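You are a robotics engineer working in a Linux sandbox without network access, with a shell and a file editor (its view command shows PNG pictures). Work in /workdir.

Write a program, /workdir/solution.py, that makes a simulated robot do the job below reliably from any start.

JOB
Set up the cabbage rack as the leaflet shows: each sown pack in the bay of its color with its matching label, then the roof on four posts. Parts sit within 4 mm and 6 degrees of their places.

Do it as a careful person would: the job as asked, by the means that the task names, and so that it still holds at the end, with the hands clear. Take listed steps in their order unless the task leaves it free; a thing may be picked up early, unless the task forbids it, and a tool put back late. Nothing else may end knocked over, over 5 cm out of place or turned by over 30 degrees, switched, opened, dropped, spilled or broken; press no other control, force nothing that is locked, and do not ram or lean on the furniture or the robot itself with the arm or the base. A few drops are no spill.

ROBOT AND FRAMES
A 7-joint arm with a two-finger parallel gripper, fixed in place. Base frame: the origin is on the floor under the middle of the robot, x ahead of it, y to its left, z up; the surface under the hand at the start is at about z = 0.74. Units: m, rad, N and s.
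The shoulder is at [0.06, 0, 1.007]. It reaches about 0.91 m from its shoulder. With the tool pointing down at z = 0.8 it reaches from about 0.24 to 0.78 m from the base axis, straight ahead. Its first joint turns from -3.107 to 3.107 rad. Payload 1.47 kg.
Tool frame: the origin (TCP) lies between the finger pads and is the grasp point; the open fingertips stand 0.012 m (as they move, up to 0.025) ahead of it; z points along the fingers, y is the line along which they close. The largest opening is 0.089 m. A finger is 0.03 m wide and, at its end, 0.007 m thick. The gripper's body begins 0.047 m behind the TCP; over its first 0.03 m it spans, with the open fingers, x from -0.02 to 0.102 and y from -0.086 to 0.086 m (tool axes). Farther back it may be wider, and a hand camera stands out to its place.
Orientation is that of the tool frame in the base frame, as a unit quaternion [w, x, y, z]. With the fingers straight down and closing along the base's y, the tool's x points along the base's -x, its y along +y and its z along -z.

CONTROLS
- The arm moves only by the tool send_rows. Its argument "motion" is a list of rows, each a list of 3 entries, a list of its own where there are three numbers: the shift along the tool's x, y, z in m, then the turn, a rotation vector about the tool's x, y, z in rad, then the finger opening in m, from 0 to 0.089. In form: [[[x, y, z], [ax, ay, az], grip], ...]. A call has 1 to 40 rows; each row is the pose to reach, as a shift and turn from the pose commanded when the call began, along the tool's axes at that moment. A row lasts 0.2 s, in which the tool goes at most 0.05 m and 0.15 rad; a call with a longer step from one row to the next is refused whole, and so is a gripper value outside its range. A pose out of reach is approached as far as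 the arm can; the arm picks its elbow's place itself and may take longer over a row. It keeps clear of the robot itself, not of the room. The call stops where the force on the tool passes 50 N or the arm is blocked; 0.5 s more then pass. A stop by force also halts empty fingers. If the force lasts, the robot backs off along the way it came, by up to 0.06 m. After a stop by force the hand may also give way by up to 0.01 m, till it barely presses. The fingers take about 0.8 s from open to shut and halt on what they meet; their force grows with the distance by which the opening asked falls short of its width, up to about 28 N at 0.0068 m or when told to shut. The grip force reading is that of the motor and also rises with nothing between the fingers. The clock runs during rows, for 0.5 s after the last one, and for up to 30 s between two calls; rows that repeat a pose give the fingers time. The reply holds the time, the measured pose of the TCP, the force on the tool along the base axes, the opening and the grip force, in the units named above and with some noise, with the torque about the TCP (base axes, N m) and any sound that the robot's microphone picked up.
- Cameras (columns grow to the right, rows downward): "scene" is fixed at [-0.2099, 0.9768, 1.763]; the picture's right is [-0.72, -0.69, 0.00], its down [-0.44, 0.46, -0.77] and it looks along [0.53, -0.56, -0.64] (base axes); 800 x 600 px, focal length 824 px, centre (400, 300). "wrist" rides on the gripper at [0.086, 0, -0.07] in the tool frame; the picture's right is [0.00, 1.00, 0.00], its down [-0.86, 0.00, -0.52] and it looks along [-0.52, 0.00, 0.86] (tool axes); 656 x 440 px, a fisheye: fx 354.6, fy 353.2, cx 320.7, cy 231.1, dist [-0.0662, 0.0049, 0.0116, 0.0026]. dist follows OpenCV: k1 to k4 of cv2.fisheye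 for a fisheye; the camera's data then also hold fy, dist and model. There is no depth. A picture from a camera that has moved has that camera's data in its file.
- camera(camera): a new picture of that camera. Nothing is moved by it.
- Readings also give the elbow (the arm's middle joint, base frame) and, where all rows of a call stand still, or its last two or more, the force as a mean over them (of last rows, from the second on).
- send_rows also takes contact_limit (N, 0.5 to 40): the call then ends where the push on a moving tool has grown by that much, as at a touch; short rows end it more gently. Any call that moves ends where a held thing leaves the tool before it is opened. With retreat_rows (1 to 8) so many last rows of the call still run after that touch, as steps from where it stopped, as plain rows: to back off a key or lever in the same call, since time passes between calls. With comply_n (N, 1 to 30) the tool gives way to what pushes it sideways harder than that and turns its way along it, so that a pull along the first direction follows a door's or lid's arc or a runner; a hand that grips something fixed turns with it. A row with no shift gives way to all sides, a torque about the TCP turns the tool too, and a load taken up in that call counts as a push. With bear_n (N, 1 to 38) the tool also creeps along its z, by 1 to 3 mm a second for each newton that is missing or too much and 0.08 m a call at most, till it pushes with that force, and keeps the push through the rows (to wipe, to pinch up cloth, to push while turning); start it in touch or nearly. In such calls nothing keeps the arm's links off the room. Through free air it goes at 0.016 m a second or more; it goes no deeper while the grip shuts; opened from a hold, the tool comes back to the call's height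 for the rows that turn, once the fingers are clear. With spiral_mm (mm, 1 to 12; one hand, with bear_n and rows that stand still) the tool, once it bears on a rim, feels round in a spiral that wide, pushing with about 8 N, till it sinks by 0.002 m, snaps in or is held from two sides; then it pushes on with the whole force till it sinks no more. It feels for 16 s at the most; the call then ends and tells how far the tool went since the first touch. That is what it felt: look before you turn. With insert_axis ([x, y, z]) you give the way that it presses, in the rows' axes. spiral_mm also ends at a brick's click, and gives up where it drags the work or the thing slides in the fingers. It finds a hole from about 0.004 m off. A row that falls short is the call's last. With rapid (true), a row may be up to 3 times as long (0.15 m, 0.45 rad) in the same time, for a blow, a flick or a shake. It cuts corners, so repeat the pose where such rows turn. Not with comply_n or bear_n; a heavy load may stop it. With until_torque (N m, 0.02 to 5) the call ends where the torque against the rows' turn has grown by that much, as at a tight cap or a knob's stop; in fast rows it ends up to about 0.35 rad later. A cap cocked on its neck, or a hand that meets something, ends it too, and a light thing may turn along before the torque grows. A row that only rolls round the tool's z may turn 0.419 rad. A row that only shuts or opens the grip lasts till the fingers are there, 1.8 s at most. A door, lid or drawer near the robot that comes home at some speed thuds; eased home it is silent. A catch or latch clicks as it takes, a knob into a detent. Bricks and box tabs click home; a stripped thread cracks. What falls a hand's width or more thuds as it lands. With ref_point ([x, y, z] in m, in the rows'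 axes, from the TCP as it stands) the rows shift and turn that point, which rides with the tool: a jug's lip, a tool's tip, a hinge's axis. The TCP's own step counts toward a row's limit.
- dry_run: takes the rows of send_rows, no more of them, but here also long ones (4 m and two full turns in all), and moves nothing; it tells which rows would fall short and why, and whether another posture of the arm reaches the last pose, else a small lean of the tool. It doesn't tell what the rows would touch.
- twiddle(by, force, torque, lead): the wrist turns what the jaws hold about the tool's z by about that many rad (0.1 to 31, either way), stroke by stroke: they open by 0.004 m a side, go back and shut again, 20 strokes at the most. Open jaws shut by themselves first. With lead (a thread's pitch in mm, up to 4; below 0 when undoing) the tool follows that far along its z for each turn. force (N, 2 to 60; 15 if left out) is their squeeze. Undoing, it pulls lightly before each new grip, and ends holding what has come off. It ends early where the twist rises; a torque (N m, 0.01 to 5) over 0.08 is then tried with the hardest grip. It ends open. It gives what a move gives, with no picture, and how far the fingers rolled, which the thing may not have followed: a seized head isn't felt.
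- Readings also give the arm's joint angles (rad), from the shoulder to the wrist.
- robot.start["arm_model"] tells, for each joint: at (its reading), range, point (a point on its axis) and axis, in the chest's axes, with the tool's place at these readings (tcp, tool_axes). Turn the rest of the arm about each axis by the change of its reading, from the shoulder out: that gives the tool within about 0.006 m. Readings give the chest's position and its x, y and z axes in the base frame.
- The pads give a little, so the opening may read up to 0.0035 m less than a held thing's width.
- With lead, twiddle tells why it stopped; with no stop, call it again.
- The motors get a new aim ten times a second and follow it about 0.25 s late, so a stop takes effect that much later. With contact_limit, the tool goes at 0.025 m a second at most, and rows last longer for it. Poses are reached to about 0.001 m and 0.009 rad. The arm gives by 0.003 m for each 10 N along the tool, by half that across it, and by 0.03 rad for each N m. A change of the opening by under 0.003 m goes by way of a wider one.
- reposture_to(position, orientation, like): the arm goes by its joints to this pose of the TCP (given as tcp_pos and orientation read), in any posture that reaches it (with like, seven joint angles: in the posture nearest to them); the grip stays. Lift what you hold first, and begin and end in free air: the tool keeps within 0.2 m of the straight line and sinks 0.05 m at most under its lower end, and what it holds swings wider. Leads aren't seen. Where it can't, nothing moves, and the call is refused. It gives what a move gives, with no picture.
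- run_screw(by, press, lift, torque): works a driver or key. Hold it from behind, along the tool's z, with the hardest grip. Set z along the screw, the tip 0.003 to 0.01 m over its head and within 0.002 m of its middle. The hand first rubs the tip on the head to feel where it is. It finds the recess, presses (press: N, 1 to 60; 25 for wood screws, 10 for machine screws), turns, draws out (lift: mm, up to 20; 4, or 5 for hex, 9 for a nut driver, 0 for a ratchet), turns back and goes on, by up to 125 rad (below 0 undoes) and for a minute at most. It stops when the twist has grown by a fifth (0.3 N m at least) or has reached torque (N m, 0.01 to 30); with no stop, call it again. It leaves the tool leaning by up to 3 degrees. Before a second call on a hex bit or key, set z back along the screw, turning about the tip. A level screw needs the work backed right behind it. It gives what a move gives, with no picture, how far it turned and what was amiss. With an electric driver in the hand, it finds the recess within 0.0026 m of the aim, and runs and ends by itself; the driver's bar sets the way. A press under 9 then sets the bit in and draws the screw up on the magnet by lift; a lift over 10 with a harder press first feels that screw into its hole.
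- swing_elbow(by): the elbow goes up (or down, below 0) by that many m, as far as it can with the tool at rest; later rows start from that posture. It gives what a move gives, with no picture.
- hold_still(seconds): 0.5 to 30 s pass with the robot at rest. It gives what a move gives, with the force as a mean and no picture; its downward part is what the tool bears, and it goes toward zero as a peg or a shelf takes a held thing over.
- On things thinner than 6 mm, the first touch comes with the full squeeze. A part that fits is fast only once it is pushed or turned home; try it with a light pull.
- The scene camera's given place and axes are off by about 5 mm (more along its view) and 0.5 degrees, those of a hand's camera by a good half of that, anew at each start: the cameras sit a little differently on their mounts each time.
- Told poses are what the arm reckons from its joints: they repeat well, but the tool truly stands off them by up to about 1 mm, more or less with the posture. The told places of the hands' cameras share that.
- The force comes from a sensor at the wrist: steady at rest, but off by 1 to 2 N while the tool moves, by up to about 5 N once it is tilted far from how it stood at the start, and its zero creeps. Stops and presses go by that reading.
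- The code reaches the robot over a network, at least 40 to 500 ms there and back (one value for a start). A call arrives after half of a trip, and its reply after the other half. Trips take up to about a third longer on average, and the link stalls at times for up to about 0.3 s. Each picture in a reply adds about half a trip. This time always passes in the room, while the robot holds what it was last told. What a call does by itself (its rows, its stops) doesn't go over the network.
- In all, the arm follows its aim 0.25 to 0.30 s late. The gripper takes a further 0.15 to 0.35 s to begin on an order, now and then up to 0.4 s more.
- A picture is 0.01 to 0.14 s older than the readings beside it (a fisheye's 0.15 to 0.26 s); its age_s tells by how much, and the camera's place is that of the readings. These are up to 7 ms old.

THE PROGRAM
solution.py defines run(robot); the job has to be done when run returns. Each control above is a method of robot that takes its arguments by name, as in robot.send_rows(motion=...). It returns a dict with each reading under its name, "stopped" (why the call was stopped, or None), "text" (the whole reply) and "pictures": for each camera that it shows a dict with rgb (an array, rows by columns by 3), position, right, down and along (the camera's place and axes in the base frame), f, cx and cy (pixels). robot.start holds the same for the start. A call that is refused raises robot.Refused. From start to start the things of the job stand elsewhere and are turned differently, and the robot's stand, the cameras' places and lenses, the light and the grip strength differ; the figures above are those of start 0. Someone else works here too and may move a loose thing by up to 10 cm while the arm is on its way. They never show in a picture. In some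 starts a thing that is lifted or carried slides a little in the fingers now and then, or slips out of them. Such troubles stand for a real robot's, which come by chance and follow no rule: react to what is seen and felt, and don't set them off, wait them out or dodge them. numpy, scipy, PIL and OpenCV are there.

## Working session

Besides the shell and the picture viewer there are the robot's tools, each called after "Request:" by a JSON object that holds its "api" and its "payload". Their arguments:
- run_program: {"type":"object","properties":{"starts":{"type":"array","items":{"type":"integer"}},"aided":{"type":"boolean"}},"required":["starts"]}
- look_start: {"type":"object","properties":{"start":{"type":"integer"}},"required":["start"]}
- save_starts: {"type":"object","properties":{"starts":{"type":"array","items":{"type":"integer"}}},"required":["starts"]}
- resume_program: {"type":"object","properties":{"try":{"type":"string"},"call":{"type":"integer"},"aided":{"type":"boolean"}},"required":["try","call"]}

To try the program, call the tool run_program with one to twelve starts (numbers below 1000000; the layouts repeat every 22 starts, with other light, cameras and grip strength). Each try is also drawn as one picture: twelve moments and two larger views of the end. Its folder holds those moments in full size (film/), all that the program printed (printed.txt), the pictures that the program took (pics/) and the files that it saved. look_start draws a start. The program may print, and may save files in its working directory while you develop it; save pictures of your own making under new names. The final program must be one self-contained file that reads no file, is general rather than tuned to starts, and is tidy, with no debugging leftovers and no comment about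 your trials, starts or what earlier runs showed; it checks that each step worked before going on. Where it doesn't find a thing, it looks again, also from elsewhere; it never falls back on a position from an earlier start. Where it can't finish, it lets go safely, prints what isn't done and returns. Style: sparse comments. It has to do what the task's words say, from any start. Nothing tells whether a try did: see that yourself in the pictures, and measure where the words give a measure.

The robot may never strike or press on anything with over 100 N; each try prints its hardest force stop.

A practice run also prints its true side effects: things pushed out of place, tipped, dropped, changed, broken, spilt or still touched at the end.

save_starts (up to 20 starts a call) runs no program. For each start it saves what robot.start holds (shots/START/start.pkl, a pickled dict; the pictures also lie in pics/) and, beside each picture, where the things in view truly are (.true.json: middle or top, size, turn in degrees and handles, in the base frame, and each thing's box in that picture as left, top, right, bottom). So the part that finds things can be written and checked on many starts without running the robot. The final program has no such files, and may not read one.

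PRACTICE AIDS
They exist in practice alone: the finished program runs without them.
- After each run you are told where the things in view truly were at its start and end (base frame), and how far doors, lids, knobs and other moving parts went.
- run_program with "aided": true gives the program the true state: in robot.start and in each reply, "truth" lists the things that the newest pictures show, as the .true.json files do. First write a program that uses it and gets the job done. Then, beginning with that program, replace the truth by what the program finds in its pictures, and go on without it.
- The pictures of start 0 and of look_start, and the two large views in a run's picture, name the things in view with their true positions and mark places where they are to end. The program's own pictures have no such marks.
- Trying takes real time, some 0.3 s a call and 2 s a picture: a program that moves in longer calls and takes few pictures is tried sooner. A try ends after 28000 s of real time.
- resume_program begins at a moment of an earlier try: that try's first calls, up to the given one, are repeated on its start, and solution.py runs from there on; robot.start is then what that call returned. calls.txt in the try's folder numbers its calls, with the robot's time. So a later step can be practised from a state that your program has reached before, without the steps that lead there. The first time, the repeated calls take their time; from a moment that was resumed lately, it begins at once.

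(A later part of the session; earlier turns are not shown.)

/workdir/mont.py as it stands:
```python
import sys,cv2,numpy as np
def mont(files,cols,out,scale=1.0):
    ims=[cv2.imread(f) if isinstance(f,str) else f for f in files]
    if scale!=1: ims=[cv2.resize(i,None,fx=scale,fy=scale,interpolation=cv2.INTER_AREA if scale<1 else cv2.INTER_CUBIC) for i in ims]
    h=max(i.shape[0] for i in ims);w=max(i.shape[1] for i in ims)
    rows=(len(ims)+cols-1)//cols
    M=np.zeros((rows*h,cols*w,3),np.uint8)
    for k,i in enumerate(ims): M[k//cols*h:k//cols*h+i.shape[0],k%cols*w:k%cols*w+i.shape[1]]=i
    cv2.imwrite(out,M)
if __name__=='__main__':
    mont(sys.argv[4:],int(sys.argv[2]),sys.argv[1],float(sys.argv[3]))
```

View /workdir/tmp/a.png

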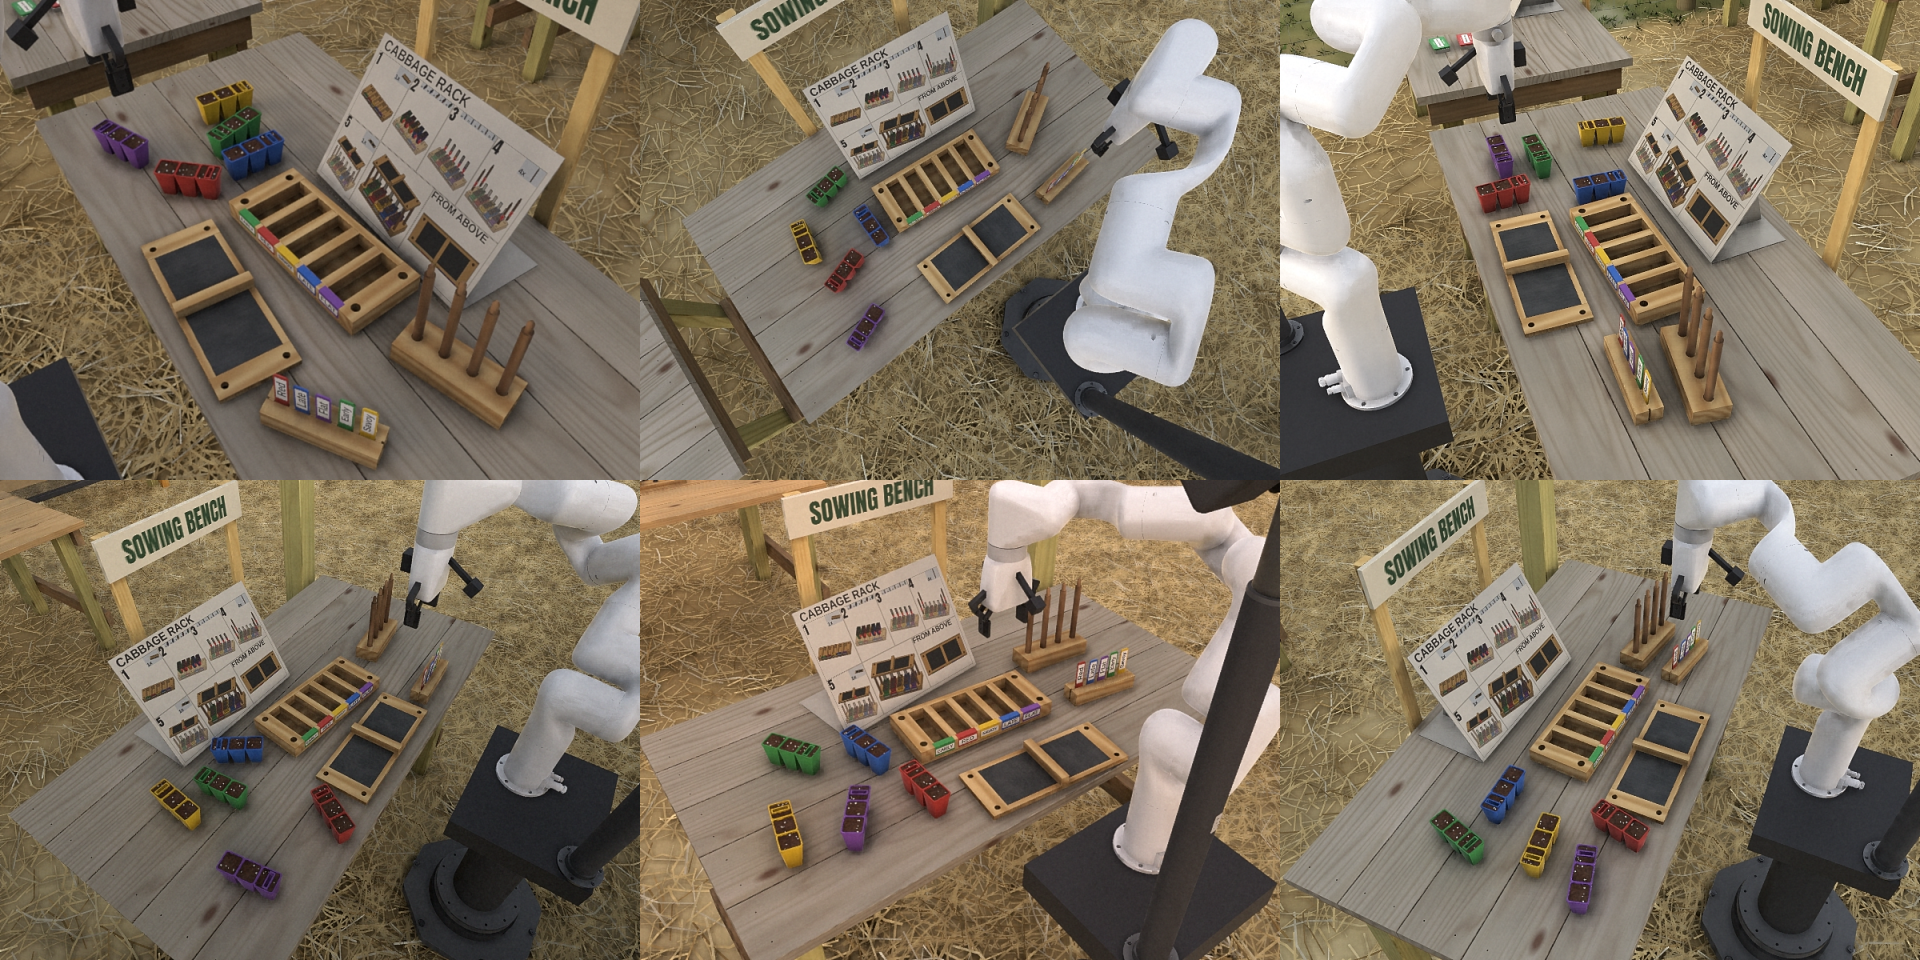

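View /workdir/tmp/b.png

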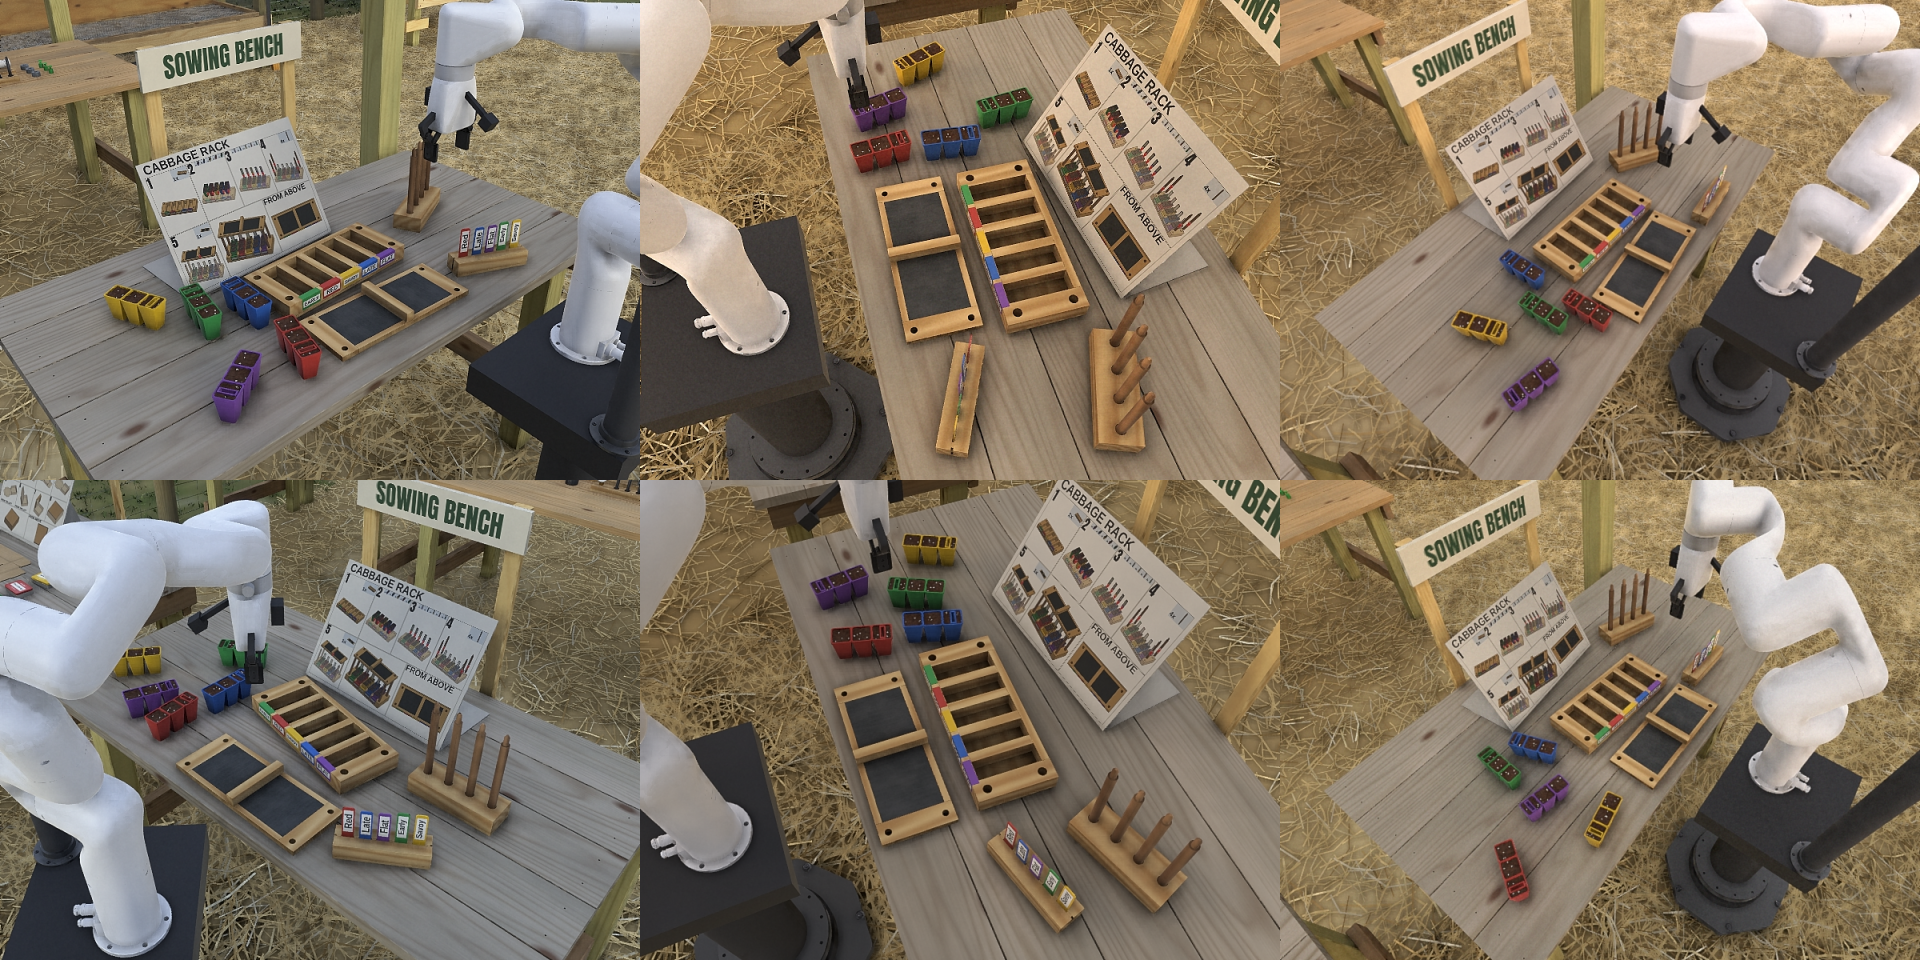

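```bash
cd /workdir; cat > base.py <<'E'
import pickle
import numpy as np
import cv2
from scipy.spatial.transform import Rotation as Rot


def quat_to_mat(q):
    return Rot.from_quat([q[1], q[2], q[3], q[0]]).as_matrix()


def down(yaw, pitch=0.0, roll=0.0):
    """Tool axes with the fingers down; the hand camera looks toward heading `yaw`, raised by `pitch`."""
    return Rot.from_euler('ZYX', [yaw, -pitch, roll]).as_matrix() @ np.diag([-1.0, 1.0, -1.0])


class Arm:
    def __init__(self, robot):
        self.robot = robot
        self.grip = 0.089
        self.log = []
        self.take(robot.start)

    def take(self, r):
        self.last = r
        self.p = np.array(r['tcp_pos'], float)
        self.R = quat_to_mat(r['orientation'])
        return r

    def rows(self, poses, grip=None, **kw):
        g = self.grip if grip is None else grip
        self.grip = g
        m = [[list(map(float, self.R.T @ (p - self.p))), list(map(float, Rot.from_matrix(self.R.T @ R).as_rotvec())), float(g)] for p, R in poses]
        return self.take(self.robot.send_rows(motion=m, **kw))

    def move(self, p, R=None, grip=None, step=0.04, turn=0.13, **kw):
        p = np.array(p, float)
        R = self.R if R is None else R
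        while True:
            rv = Rot.from_matrix(self.R.T @ R).as_rotvec()
            n = max(1, int(np.ceil(max(np.linalg.norm(p - self.p) / step, np.linalg.norm(rv) / turn))))
            poses = [(self.p + (p - self.p) * k / n, self.R @ Rot.from_rotvec(rv * k / n).as_matrix()) for k in range(1, min(n, 40) + 1)]
            r = self.rows(poses, grip, **kw)
            if n <= 40 or r['stopped']:
                return r

    def look(self, cam='wrist', tag=''):
        r = self.robot.camera(camera=cam)
        pic = r['pictures'][cam]
        self.log.append((tag, r))
        return pic

    def dump(self):
        pickle.dump(self.log, open('log.pkl', 'wb'))
E
cat > exp1.py <<'E'

def run(robot):
    a = Arm(robot)
    def view(p, yaw, pitch, tag, roll=0):
        r = a.move(p, down(np.radians(yaw), np.radians(pitch), np.radians(roll)))
        print(tag, r['text'].replace('\n', ' | '), list(r.get('pictures', {}).keys()))
        a.look(tag=tag)
    view([0.45, 0.09, 1.05], -5, 0, 'over')
    view([0.58, 0.09, 1.05], -5, 35, 'leaf')
    view([0.63, 0.17, 1.02], -5, 40, 'leafL')
    view([0.62, 0.0, 1.02], -5, 40, 'leafR')
    view([0.60, 0.17, 0.93], -5, 40, 'leafLL')
    view([0.59, 0.02, 0.93], -5, 40, 'leafLR')
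    view([0.54, 0.09, 0.92], -5, 0, 'rack')
    view([0.56, 0.09, 0.92], -5, -25, 'rackdown')
    view([0.36, 0.10, 0.92], 0, -25, 'roofdown')
    view([0.42, 0.52, 0.90], 0, -10, 'red')
    view([0.41, 0.52, 0.84], 0, 0, 'red2')
    view([0.42, 0.52, 1.0], 0, 0, 'packs')
    view([0.42, -0.2, 1.0], -29, 0, 'lab0')
    view([0.42, -0.215, 0.89], -29, 0, 'lab1')
    view([0.42, -0.215, 1.0], 0, 0, 'lab2')
    view([0.65, -0.23, 1.02], 22, 0, 'post')
    view([0.58, -0.26, 0.96], 22, 30, 'post2')
    a.dump()
E
cat base.py exp1.py > solution.py
```

```text
(no output)
```

Request:
{"api": "run_program", "payload": {"starts": [0], "aided": true}}

```text
start 0: the program ran to its end; ended at 40 s after 34 calls; force stops 0; side effects: none; picture: runs/002_start0/film.png
truly, at the start (base frame, m): rack base middle [0.547, 0.089, 0.76], turned -95.0 degrees; green cell pack middle [0.6, 0.431, 0.769], turned 80.0 degrees; green stake label middle [0.403, -0.245, 0.796], turned -119.0 degrees; red cell pack middle [0.388, 0.521, 0.769], turned 84.0 degrees; red stake label middle [0.45, -0.161, 0.796], turned -119.0 degrees; yellow cell pack middle [0.659, 0.564, 0.769], turned 53.0 degrees; yellow stake label middle [0.387, -0.273, 0.796], turned -119.0 degrees; blue cell pack middle [0.582, 0.323, 0.769], turned -81.0 degrees; blue stake label middle [0.432, -0.187, 0.796], turned -119.0 degrees; purple cell pack middle [0.427, 0.364, 0.769], turned 177.0 degrees; purple stake label middle [0.416, -0.215, 0.796], turned -119.0 degrees; roof post middle [0.624, -0.166, 0.849], turned -68.0 degrees; roof post middle [0.642, -0.21, 0.849], turned -68.0 degrees; roof post middle [0.66, -0.255, 0.849], turned -68.0 degrees; roof post middle [0.678,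 -0.299, 0.849], turned -68.0 degrees; rack roof middle [0.347, 0.103, 0.757], turned -90.0 degrees
truly, at the end (base frame, m): rack base middle [0.547, 0.089, 0.76], turned -95.0 degrees; green cell pack middle [0.6, 0.431, 0.769], turned 80.0 degrees; red cell pack middle [0.388, 0.521, 0.769], turned 84.0 degrees; red stake label middle [0.45, -0.161, 0.796], turned -119.0 degrees; yellow cell pack middle [0.659, 0.564, 0.769], turned 53.0 degrees; blue cell pack middle [0.582, 0.323, 0.769], turned -81.0 degrees; blue stake label middle [0.432, -0.187, 0.796], turned -119.0 degrees; purple cell pack middle [0.427, 0.364, 0.769], turned 177.0 degrees; purple stake label middle [0.416, -0.215, 0.796], turned -119.0 degrees; roof post middle [0.624, -0.166, 0.849], turned -68.0 degrees; roof post middle [0.642, -0.21, 0.849], turned -68.0 degrees; roof post middle [0.66, -0.255, 0.849], turned -68.0 degrees; roof post middle [0.678, -0.299, 0.849], turned -68.0 degrees; rack roof middle [0.347, 0.103, 0.757], turned -90.0 degrees; post block middle [0.651, -0.233, 0.76], turned -68.0 degrees; label block middle [0.417, -0.216, 0.758], turned -119.0 degrees
joints allow a turn about the tool's z of: [0.0, -6.109] | chest position: [0.0, 0.0001, 1.0069] | chest axes: [[1.0, 0.0, 0.0], [0.0, 1.0, 0.0], [0.0, 0.0, 1.0]] []
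lab0 t: 30.5 | tcp_pos: [0.42, -0.2005, 0.9997] | orientation: [0.0, 0.249, 0.969, 0.004] | ft_force: [-0.1, -0.1, -0.5] | torque: [0.02, -0.01, -0.01] | finger_gap: 0.0889 | gripper_force: 0.0 | joint angles: [-2.372, -1.386, 1.016, 2.053, 1.126, 1.96, 2.222] | elbow: [0.2939, 0.1651, 1.0879] | joints allow a turn about the tool's z of: [0.873, -5.934] | chest position: [0.0, 0.0001, 1.0069] | chest axes: [[1.0, -0.0001, 0.0], [0.0001, 1.0, 0.0], [0.0, 0.0, 1.0]] []
lab1 t: 32.4 | tcp_pos: [0.4206, -0.2153, 0.8899] | orientation: [0.001, 0.254, 0.967, -0.003] | ft_force: [0.0, -0.1, -0.3] | torque: [0.02, -0.02, 0.0] | finger_gap: 0.0889 | gripper_force: 0.0 | joint angles: [-2.328, -1.532, 1.23, 2.225, 1.328, 1.808, 2.206] | elbow: [0.2969, 0.178, 1.036] | joints allow a turn about the tool's z of: [0.873, -5.934] | chest position: [0.0, 0.0001, 1.0069] | chest axes: [[1.0, 0.0, 0.0], [0.0, 1.0, 0.0], [0.0, 0.0, 1.0]] []
lab2 t: 34.5 | tcp_pos: [0.4195, -0.2149, 1.0007] | orientation: [0.001, -0.003, 1.0, -0.002] | ft_force: [0.1, 0.0, -0.4] | torque: [-0.01, -0.01, 0.01] | finger_gap: 0.0889 | gripper_force: 0.0 | joint angles: [-2.377, -1.33, 1.049, 2.039, 1.098, 1.897, 1.717] | elbow: [0.292, 0.16, 1.1031] | joints allow a turn about the tool's z of: [1.396, -5.411] | chest position: [0.0, 0.0001, 1.0069] | chest axes: [[1.0, 0.0, 0.0], [0.0, 1.0, 0.0], [0.0, 0.0, 1.0]] []
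post t: 37.1 | tcp_pos: [0.6505, -0.2296, 1.0191] | orientation: [0.0, -0.191, 0.982, 0.004] | ft_force: [0.1, 0.2, -0.1] | torque: [-0.02, -0.03, 0.0] | finger_gap: 0.0889 | gripper_force: 0.1 | joint angles: [-2.929, -1.159, 1.428, 0.96, 1.302, 1.922, 1.934] | elbow: [0.3298, 0.0051, 1.1312] | joints allow a turn about the tool's z of: [1.047, -5.061] | chest position: [0.0, 0.0001, 1.0069] | chest axes: [[1.0, 0.0, 0.0], [0.0, 1.0, 0.0], [0.0, 0.0, 1.0]] []
post2 t: 39.7 | tcp_pos: [0.5799, -0.2606, 0.9601] | orientation: [0.253, -0.184, 0.949, 0.046] | ft_force: [-0.8, -1.1, -0.8] | torque: [0.17, -0.19, 0.08] | finger_gap: 0.0889 | gripper_force: 0.0 | joint angles: [-2.601, -1.112, 1.419, 1.869, 1.604, 1.651, 1.417] | elbow: [0.309, 0.089, 1.144] | joints allow a turn about the tool's z of: [1.571, -4.363] | chest position: [0.0, 0.0001, 1.0069] | chest axes: [[1.0, 0.0, 0.0], [0.0, 1.0, 0.0], [0.0, 0.0, 1.0]] []
```

```bash
cd /workdir; ls runs/002_start0 runs/002_start0/pics | head -60; cut -c1-420 runs/002_start0/printed.txt | head -12 | cut -d'|' -f1,2,3,8,9,10; cat runs/002_start0/calls.txt | head -5 | cut -c1-200; python3 - <<'E'
import pickle,cv2
from mont import mont
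L=pickle.load(open('runs/002_start0/log.pkl','rb'))
D={t:r['pictures']['wrist']['rgb'][::-1,::-1,::-1].copy() for t,r in L}
mont([D[k] for k in ['leafL','leafR','leafLL','leafLR']],2,'tmp/a.png',1.5)
mont([D[k] for k in ['rack','rackdown','roofdown','red','red2','lab1']],2,'tmp/b.png',1.3)
print(L[0][1].keys())
E
```

```text
runs/002_start0:
calls.txt
film
film.png
log.pkl
pics
printed.txt
solution.py

runs/002_start0/pics:
000_scene.json
000_scene.png
000_wrist.json
000_wrist.png
002_wrist.json
002_wrist.png
004_wrist.json
004_wrist.png
007_wrist.json
007_wrist.png
009_wrist.json
009_wrist.png
011_wrist.json
011_wrist.png
014_wrist.json
014_wrist.png
016_wrist.json
016_wrist.png
018_wrist.json
018_wrist.png
021_wrist.json
021_wrist.png
023_wrist.json
023_wrist.png
025_wrist.json
025_wrist.png
028_wrist.json
028_wrist.png
030_wrist.json
030_wrist.png
033_wrist.json
033_wrist.png
035_wrist.json
035_wrist.png
037_wrist.json
037_wrist.png
040_wrist.json
040_wrist.png
over t: 2.4 | tcp_pos: [0.4502, 0.0899, 1.0495] | orientation: [0.001, 0.044, 0.999, -0.003] | joint angles: [-0.986, -0.548, 0.958, 2.058, 0.44, 1.435, 3.061] | elbow: [0.026, 0.1302, 1.2731] | joints allow a turn about the tool's z of: [0.524, -6.283] 
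leaf t: 4.6 | tcp_pos: [0.5804, 0.0902, 1.0506] | orientation: [0.298, 0.042, 0.954, -0.01] | joint angles: [-1.189, -0.735, 1.196, 2.204, 0.888, 0.744, 2.824] | elbow: [0.0368, 0.187, 1.237] | joints allow a turn about the tool's z of: [0.349, -6.283] 
leafL t: 6.5 | tcp_pos: [0.6302, 0.1696, 1.0193] | orientation: [0.343, 0.043, 0.938, -0.015] | joint angles: [-1.367, -0.792, 1.52, 2.068, 0.97, 0.569, 2.955] | elbow: [0.0701, 0.213, 1.215] | joints allow a turn about the tool's z of: [0.175, -6.283] 
leafR t: 8.7 | tcp_pos: [0.6193, 0.0003, 1.02] | orientation: [0.343, 0.039, 0.938, -0.014] | joint angles: [-1.415, -0.515, 1.365, 2.236, 1.004, 0.45, 2.532] | elbow: [0.0899, 0.141, 1.267] | joints allow a turn about the tool's z of: [0.698, -6.283] 
leafLL t: 11.1 | tcp_pos: [0.6011, 0.1702, 0.9299] | orientation: [0.341, 0.039, 0.939, -0.016] | joint angles: [-1.365, -0.759, 1.723, 2.232, 1.147, 0.33, 2.843] | elbow: [0.0679, 0.2138, 1.2139] | joints allow a turn about the tool's z of: [0.349, -6.283] 
leafLR t: 13.2 | tcp_pos: [0.5884, 0.0196, 0.9293] | orientation: [0.34, 0.042, 0.939, -0.017] | joint angles: [-1.482, -0.414, 1.646, 2.384, 1.274, 0.164, 2.328] | elbow: [0.1011, 0.126, 1.2739] | joints allow a turn about the tool's z of: [0.698, -6.283] 
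rack t: 15.7 | tcp_pos: [0.5408, 0.0897, 0.9207] | orientation: [0.003, 0.046, 0.999, 0.0] | joint angles: [-1.663, -0.648, 1.632, 2.005, 0.705, 1.187, 2.913] | elbow: [0.1291, 0.1743, 1.239] | joints allow a turn about the tool's z of: [0.349, -6.283] 
rackdown t: 17.9 | tcp_pos: [0.5604, 0.0907, 0.9203] | orientation: [-0.218, 0.04, 0.975, 0.011] | joint angles: [-2.293, -0.848, 2.014, 1.374, 0.679, 1.817, 2.946] | elbow: [0.2511, 0.1439, 1.1838] | joints allow a turn about the tool's z of: [0.175, -6.283] 
roofdown t: 20.5 | tcp_pos: [0.359, 0.1, 0.9197] | orientation: [-0.214, 0.0, 0.977, 0.001] | joint angles: [-1.285, -0.716, 1.319, 2.239, 0.602, 1.634, 2.819] | elbow: [0.0568, 0.1892, 1.2372] | joints allow a turn about the tool's z of: [1.047, -6.283] 
red t: 23.4 | tcp_pos: [0.3953, 0.3485, 0.9069] | orientation: [-0.143, -0.002, 0.99, -0.002] | joint angles: [-1.492, -1.649, 1.098, 1.731, 1.546, 2.334, 3.06] | elbow: [0.0828, 0.297, 1.0079] | out of reach, approached as far as the arm can: row 7 (row 7: joint 7 at its end (1 is at the shoulder); short by 0.019 m an
red2 t: 24.9 | tcp_pos: [0.3946, 0.3504, 0.9056] | orientation: [-0.14, -0.005, 0.99, -0.001] | joint angles: [-1.527, -1.726, 1.03, 1.733, 1.625, 2.407, 3.061] | elbow: [0.0922, 0.2951, 0.9881] | out of reach, approached as far as the arm can: row 1 (row 1: joint 7 at its end (1 is at the shoulder); short by 0.035 m a
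packs t: 26.4 | tcp_pos: [0.394, 0.3507, 0.9064] | orientation: [-0.141, -0.005, 0.99, -0.002] | joint angles: [-1.494, -1.665, 1.086, 1.731, 1.564, 2.346, 3.061] | elbow: [0.084, 0.2971, 1.0041] | out of reach, approached as far as the arm can: row 1 (row 1: joint 7 at its end (1 is at the shoulder); short by 0.038 m
1 2.4 s send_rows
2 2.6 s camera
3 4.6 s send_rows
4 4.8 s camera
5 6.5 s send_rows
dict_keys(['stopped', 'text', 'taken', 'truth', 'pictures'])
```

View /workdir/tmp/a.png

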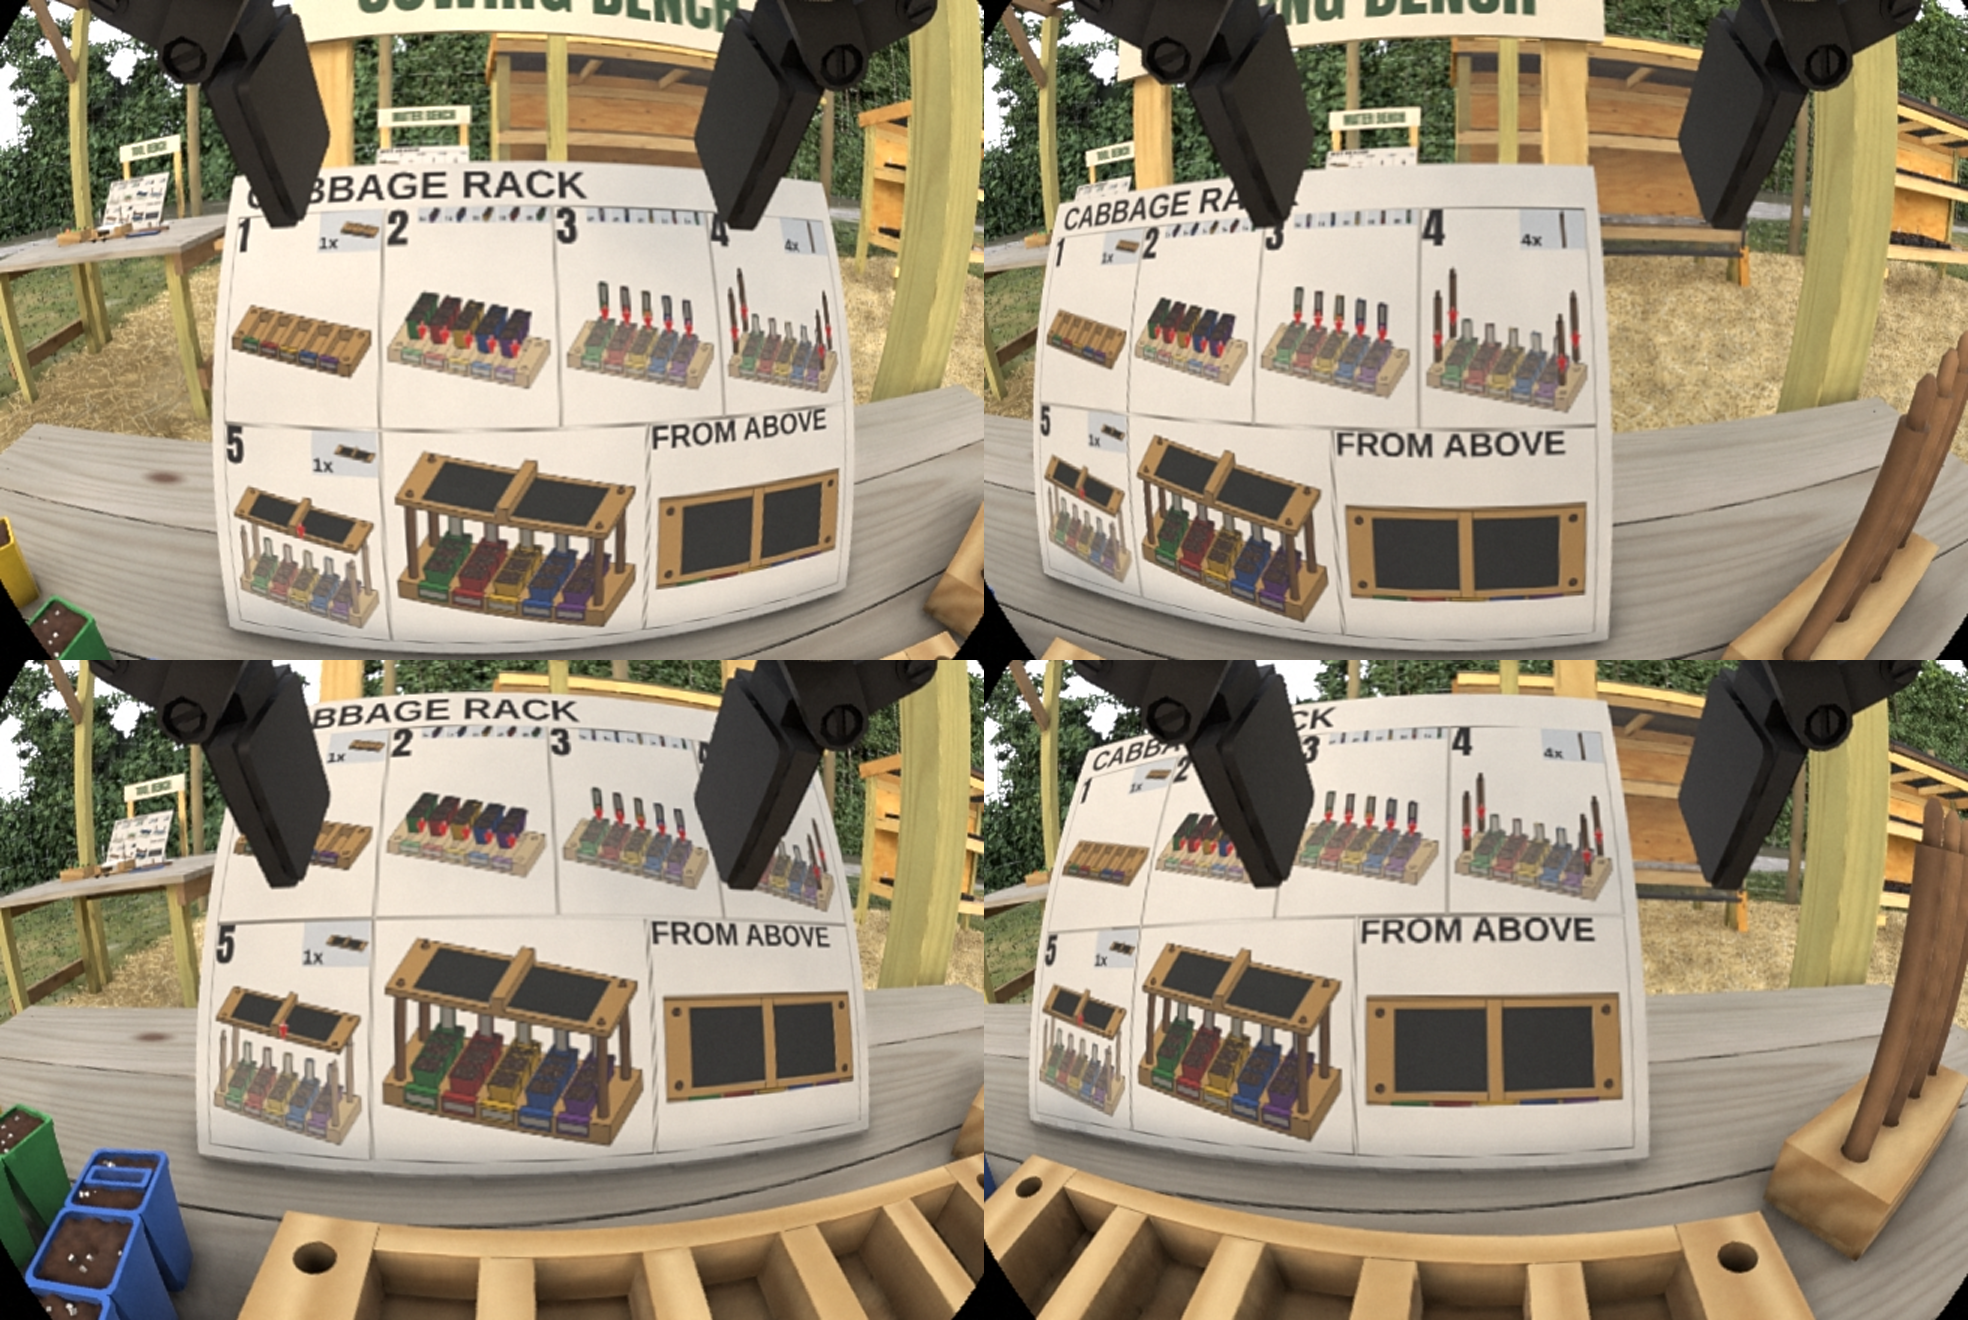

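View /workdir/tmp/b.png

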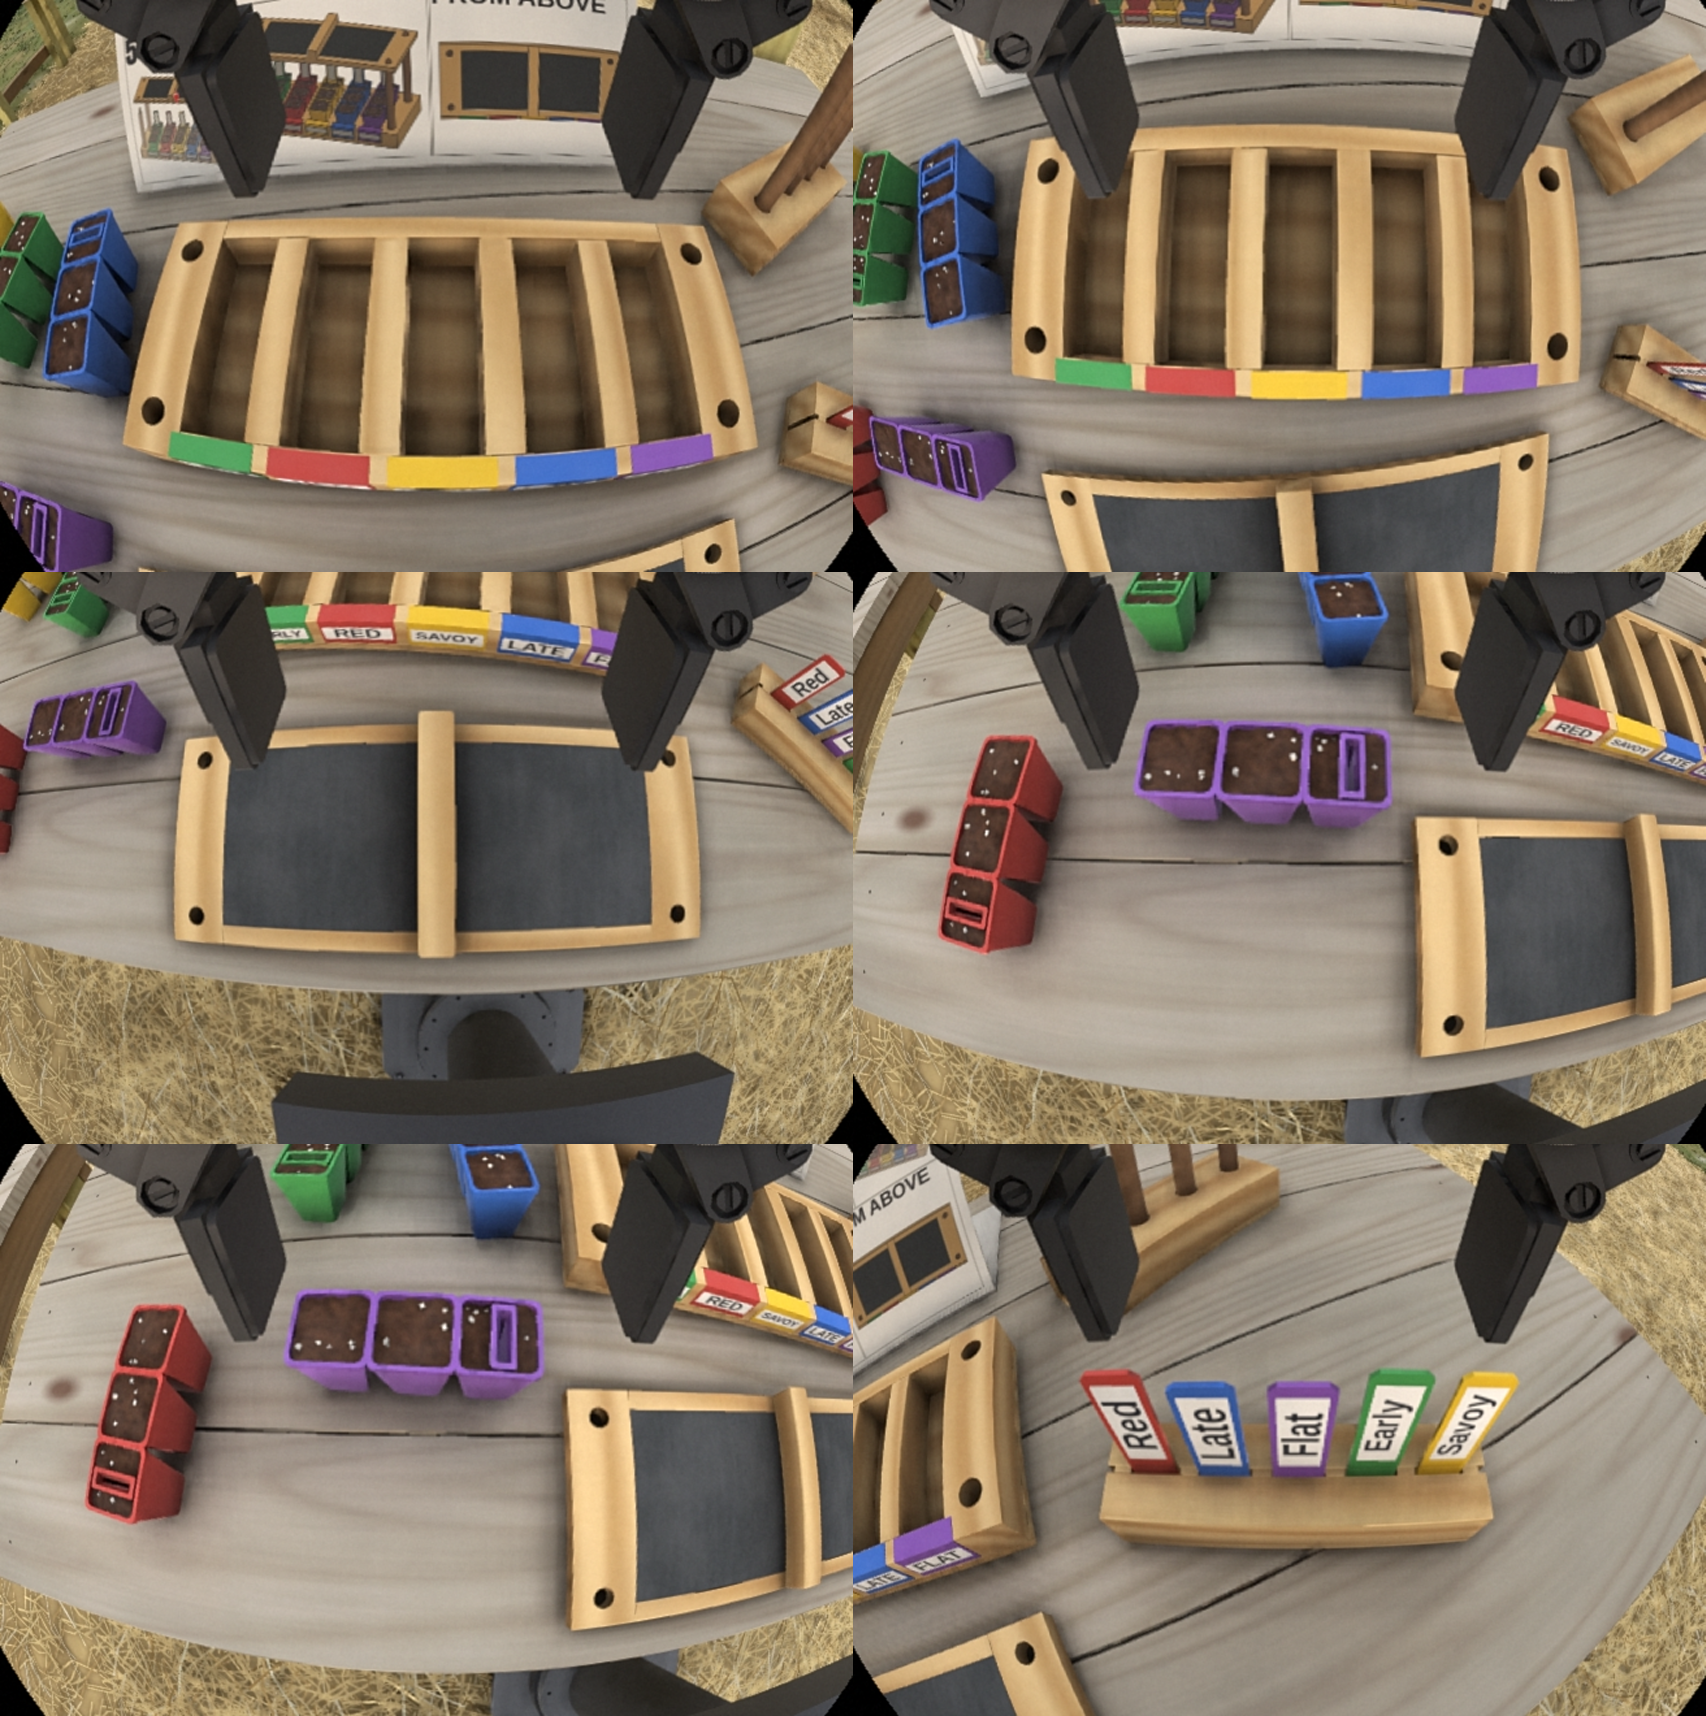

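Request:
{"api": "save_starts", "payload": {"starts": [22,23,24,25,32,37]}}

```text
shots/22: start.pkl, pics/000_scene.true.json, pics/000_wrist.true.json
shots/23: start.pkl, pics/000_scene.true.json, pics/000_wrist.true.json
shots/24: start.pkl, pics/000_scene.true.json, pics/000_wrist.true.json
shots/25: start.pkl, pics/000_scene.true.json, pics/000_wrist.true.json
shots/32: start.pkl, pics/000_scene.true.json, pics/000_wrist.true.json
shots/37: start.pkl, pics/000_scene.true.json, pics/000_wrist.true.json
```

```bash
cd /workdir
python3 - <<'E'
import json,numpy as np
for s in range(20):
    T=json.load(open(f'shots/{s}/pics/000_scene.true.json'))['things']
    o=[]
    for t in T:
        if 'pack' in t['name']:
            c=np.array(t['centre'][:2])-[0.06,0]; r=np.hypot(*c); th=np.degrees(np.arctan2(c[1],c[0]))
            d=(t['yaw']+90-th+180)%360-180
            if r>0.70: o.append(f"{t['name'][:3]} r={r:.3f} d={d:.0f}")
    print(s,'; '.join(o))
for a,b in [(0,22),(1,23),(10,32),(15,37)]:
    for s in (a,b):
        T=json.load(open(f'shots/{s}/pics/000_scene.true.json'))['things']
        print(s,[(t['centre'][:2],t['yaw']) for t in T if 'yellow cell' in t['name'] or 'base' in t['name']])
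E
```

```text
0 yel r=0.823 d=100
1 gre r=0.781 d=155; yel r=0.881 d=-47; blu r=0.723 d=-37; pur r=0.722 d=52
2 gre r=0.845 d=75; red r=0.708 d=64; yel r=0.836 d=-52
3 gre r=0.710 d=-138; yel r=0.880 d=130
4 gre r=0.718 d=-32; yel r=0.815 d=-46
5 gre r=0.748 d=176
6 gre r=0.817 d=127; blu r=0.716 d=60
7 gre r=0.745 d=-53; yel r=0.878 d=162
8 yel r=0.712 d=148
9 yel r=0.774 d=151
10 gre r=0.789 d=88; yel r=0.761 d=88
11 yel r=0.782 d=-69
12 gre r=0.712 d=-41
13 yel r=0.754 d=-45
14 gre r=0.857 d=-38; blu r=0.723 d=82
15 blu r=0.804 d=-62
16 gre r=0.734 d=-66; yel r=0.865 d=-43
17 gre r=0.806 d=-36; yel r=0.811 d=-68; blu r=0.782 d=-52
18 gre r=0.809 d=-31; yel r=0.786 d=4; blu r=0.719 d=-30
19 yel r=0.759 d=159
0 [([0.547, 0.089], -95.0), ([0.659, 0.564], 53.0)]
22 [([0.547, 0.089], -95.0), ([0.659, 0.564], 53.0)]
1 [([0.615, 0.179], -85.0), ([0.67, 0.635], -91.0)]
23 [([0.615, 0.179], -85.0), ([0.67, 0.635], -91.0)]
10 [([0.398, 0.467], -59.0), ([-0.049, 0.753], 96.0)]
32 [([0.398, 0.467], -59.0), ([-0.049, 0.753], 96.0)]
15 [([0.437, 0.401], -46.0), ([0.091, 0.619], -13.0)]
37 [([0.437, 0.401], -46.0), ([0.091, 0.619], -13.0)]
```

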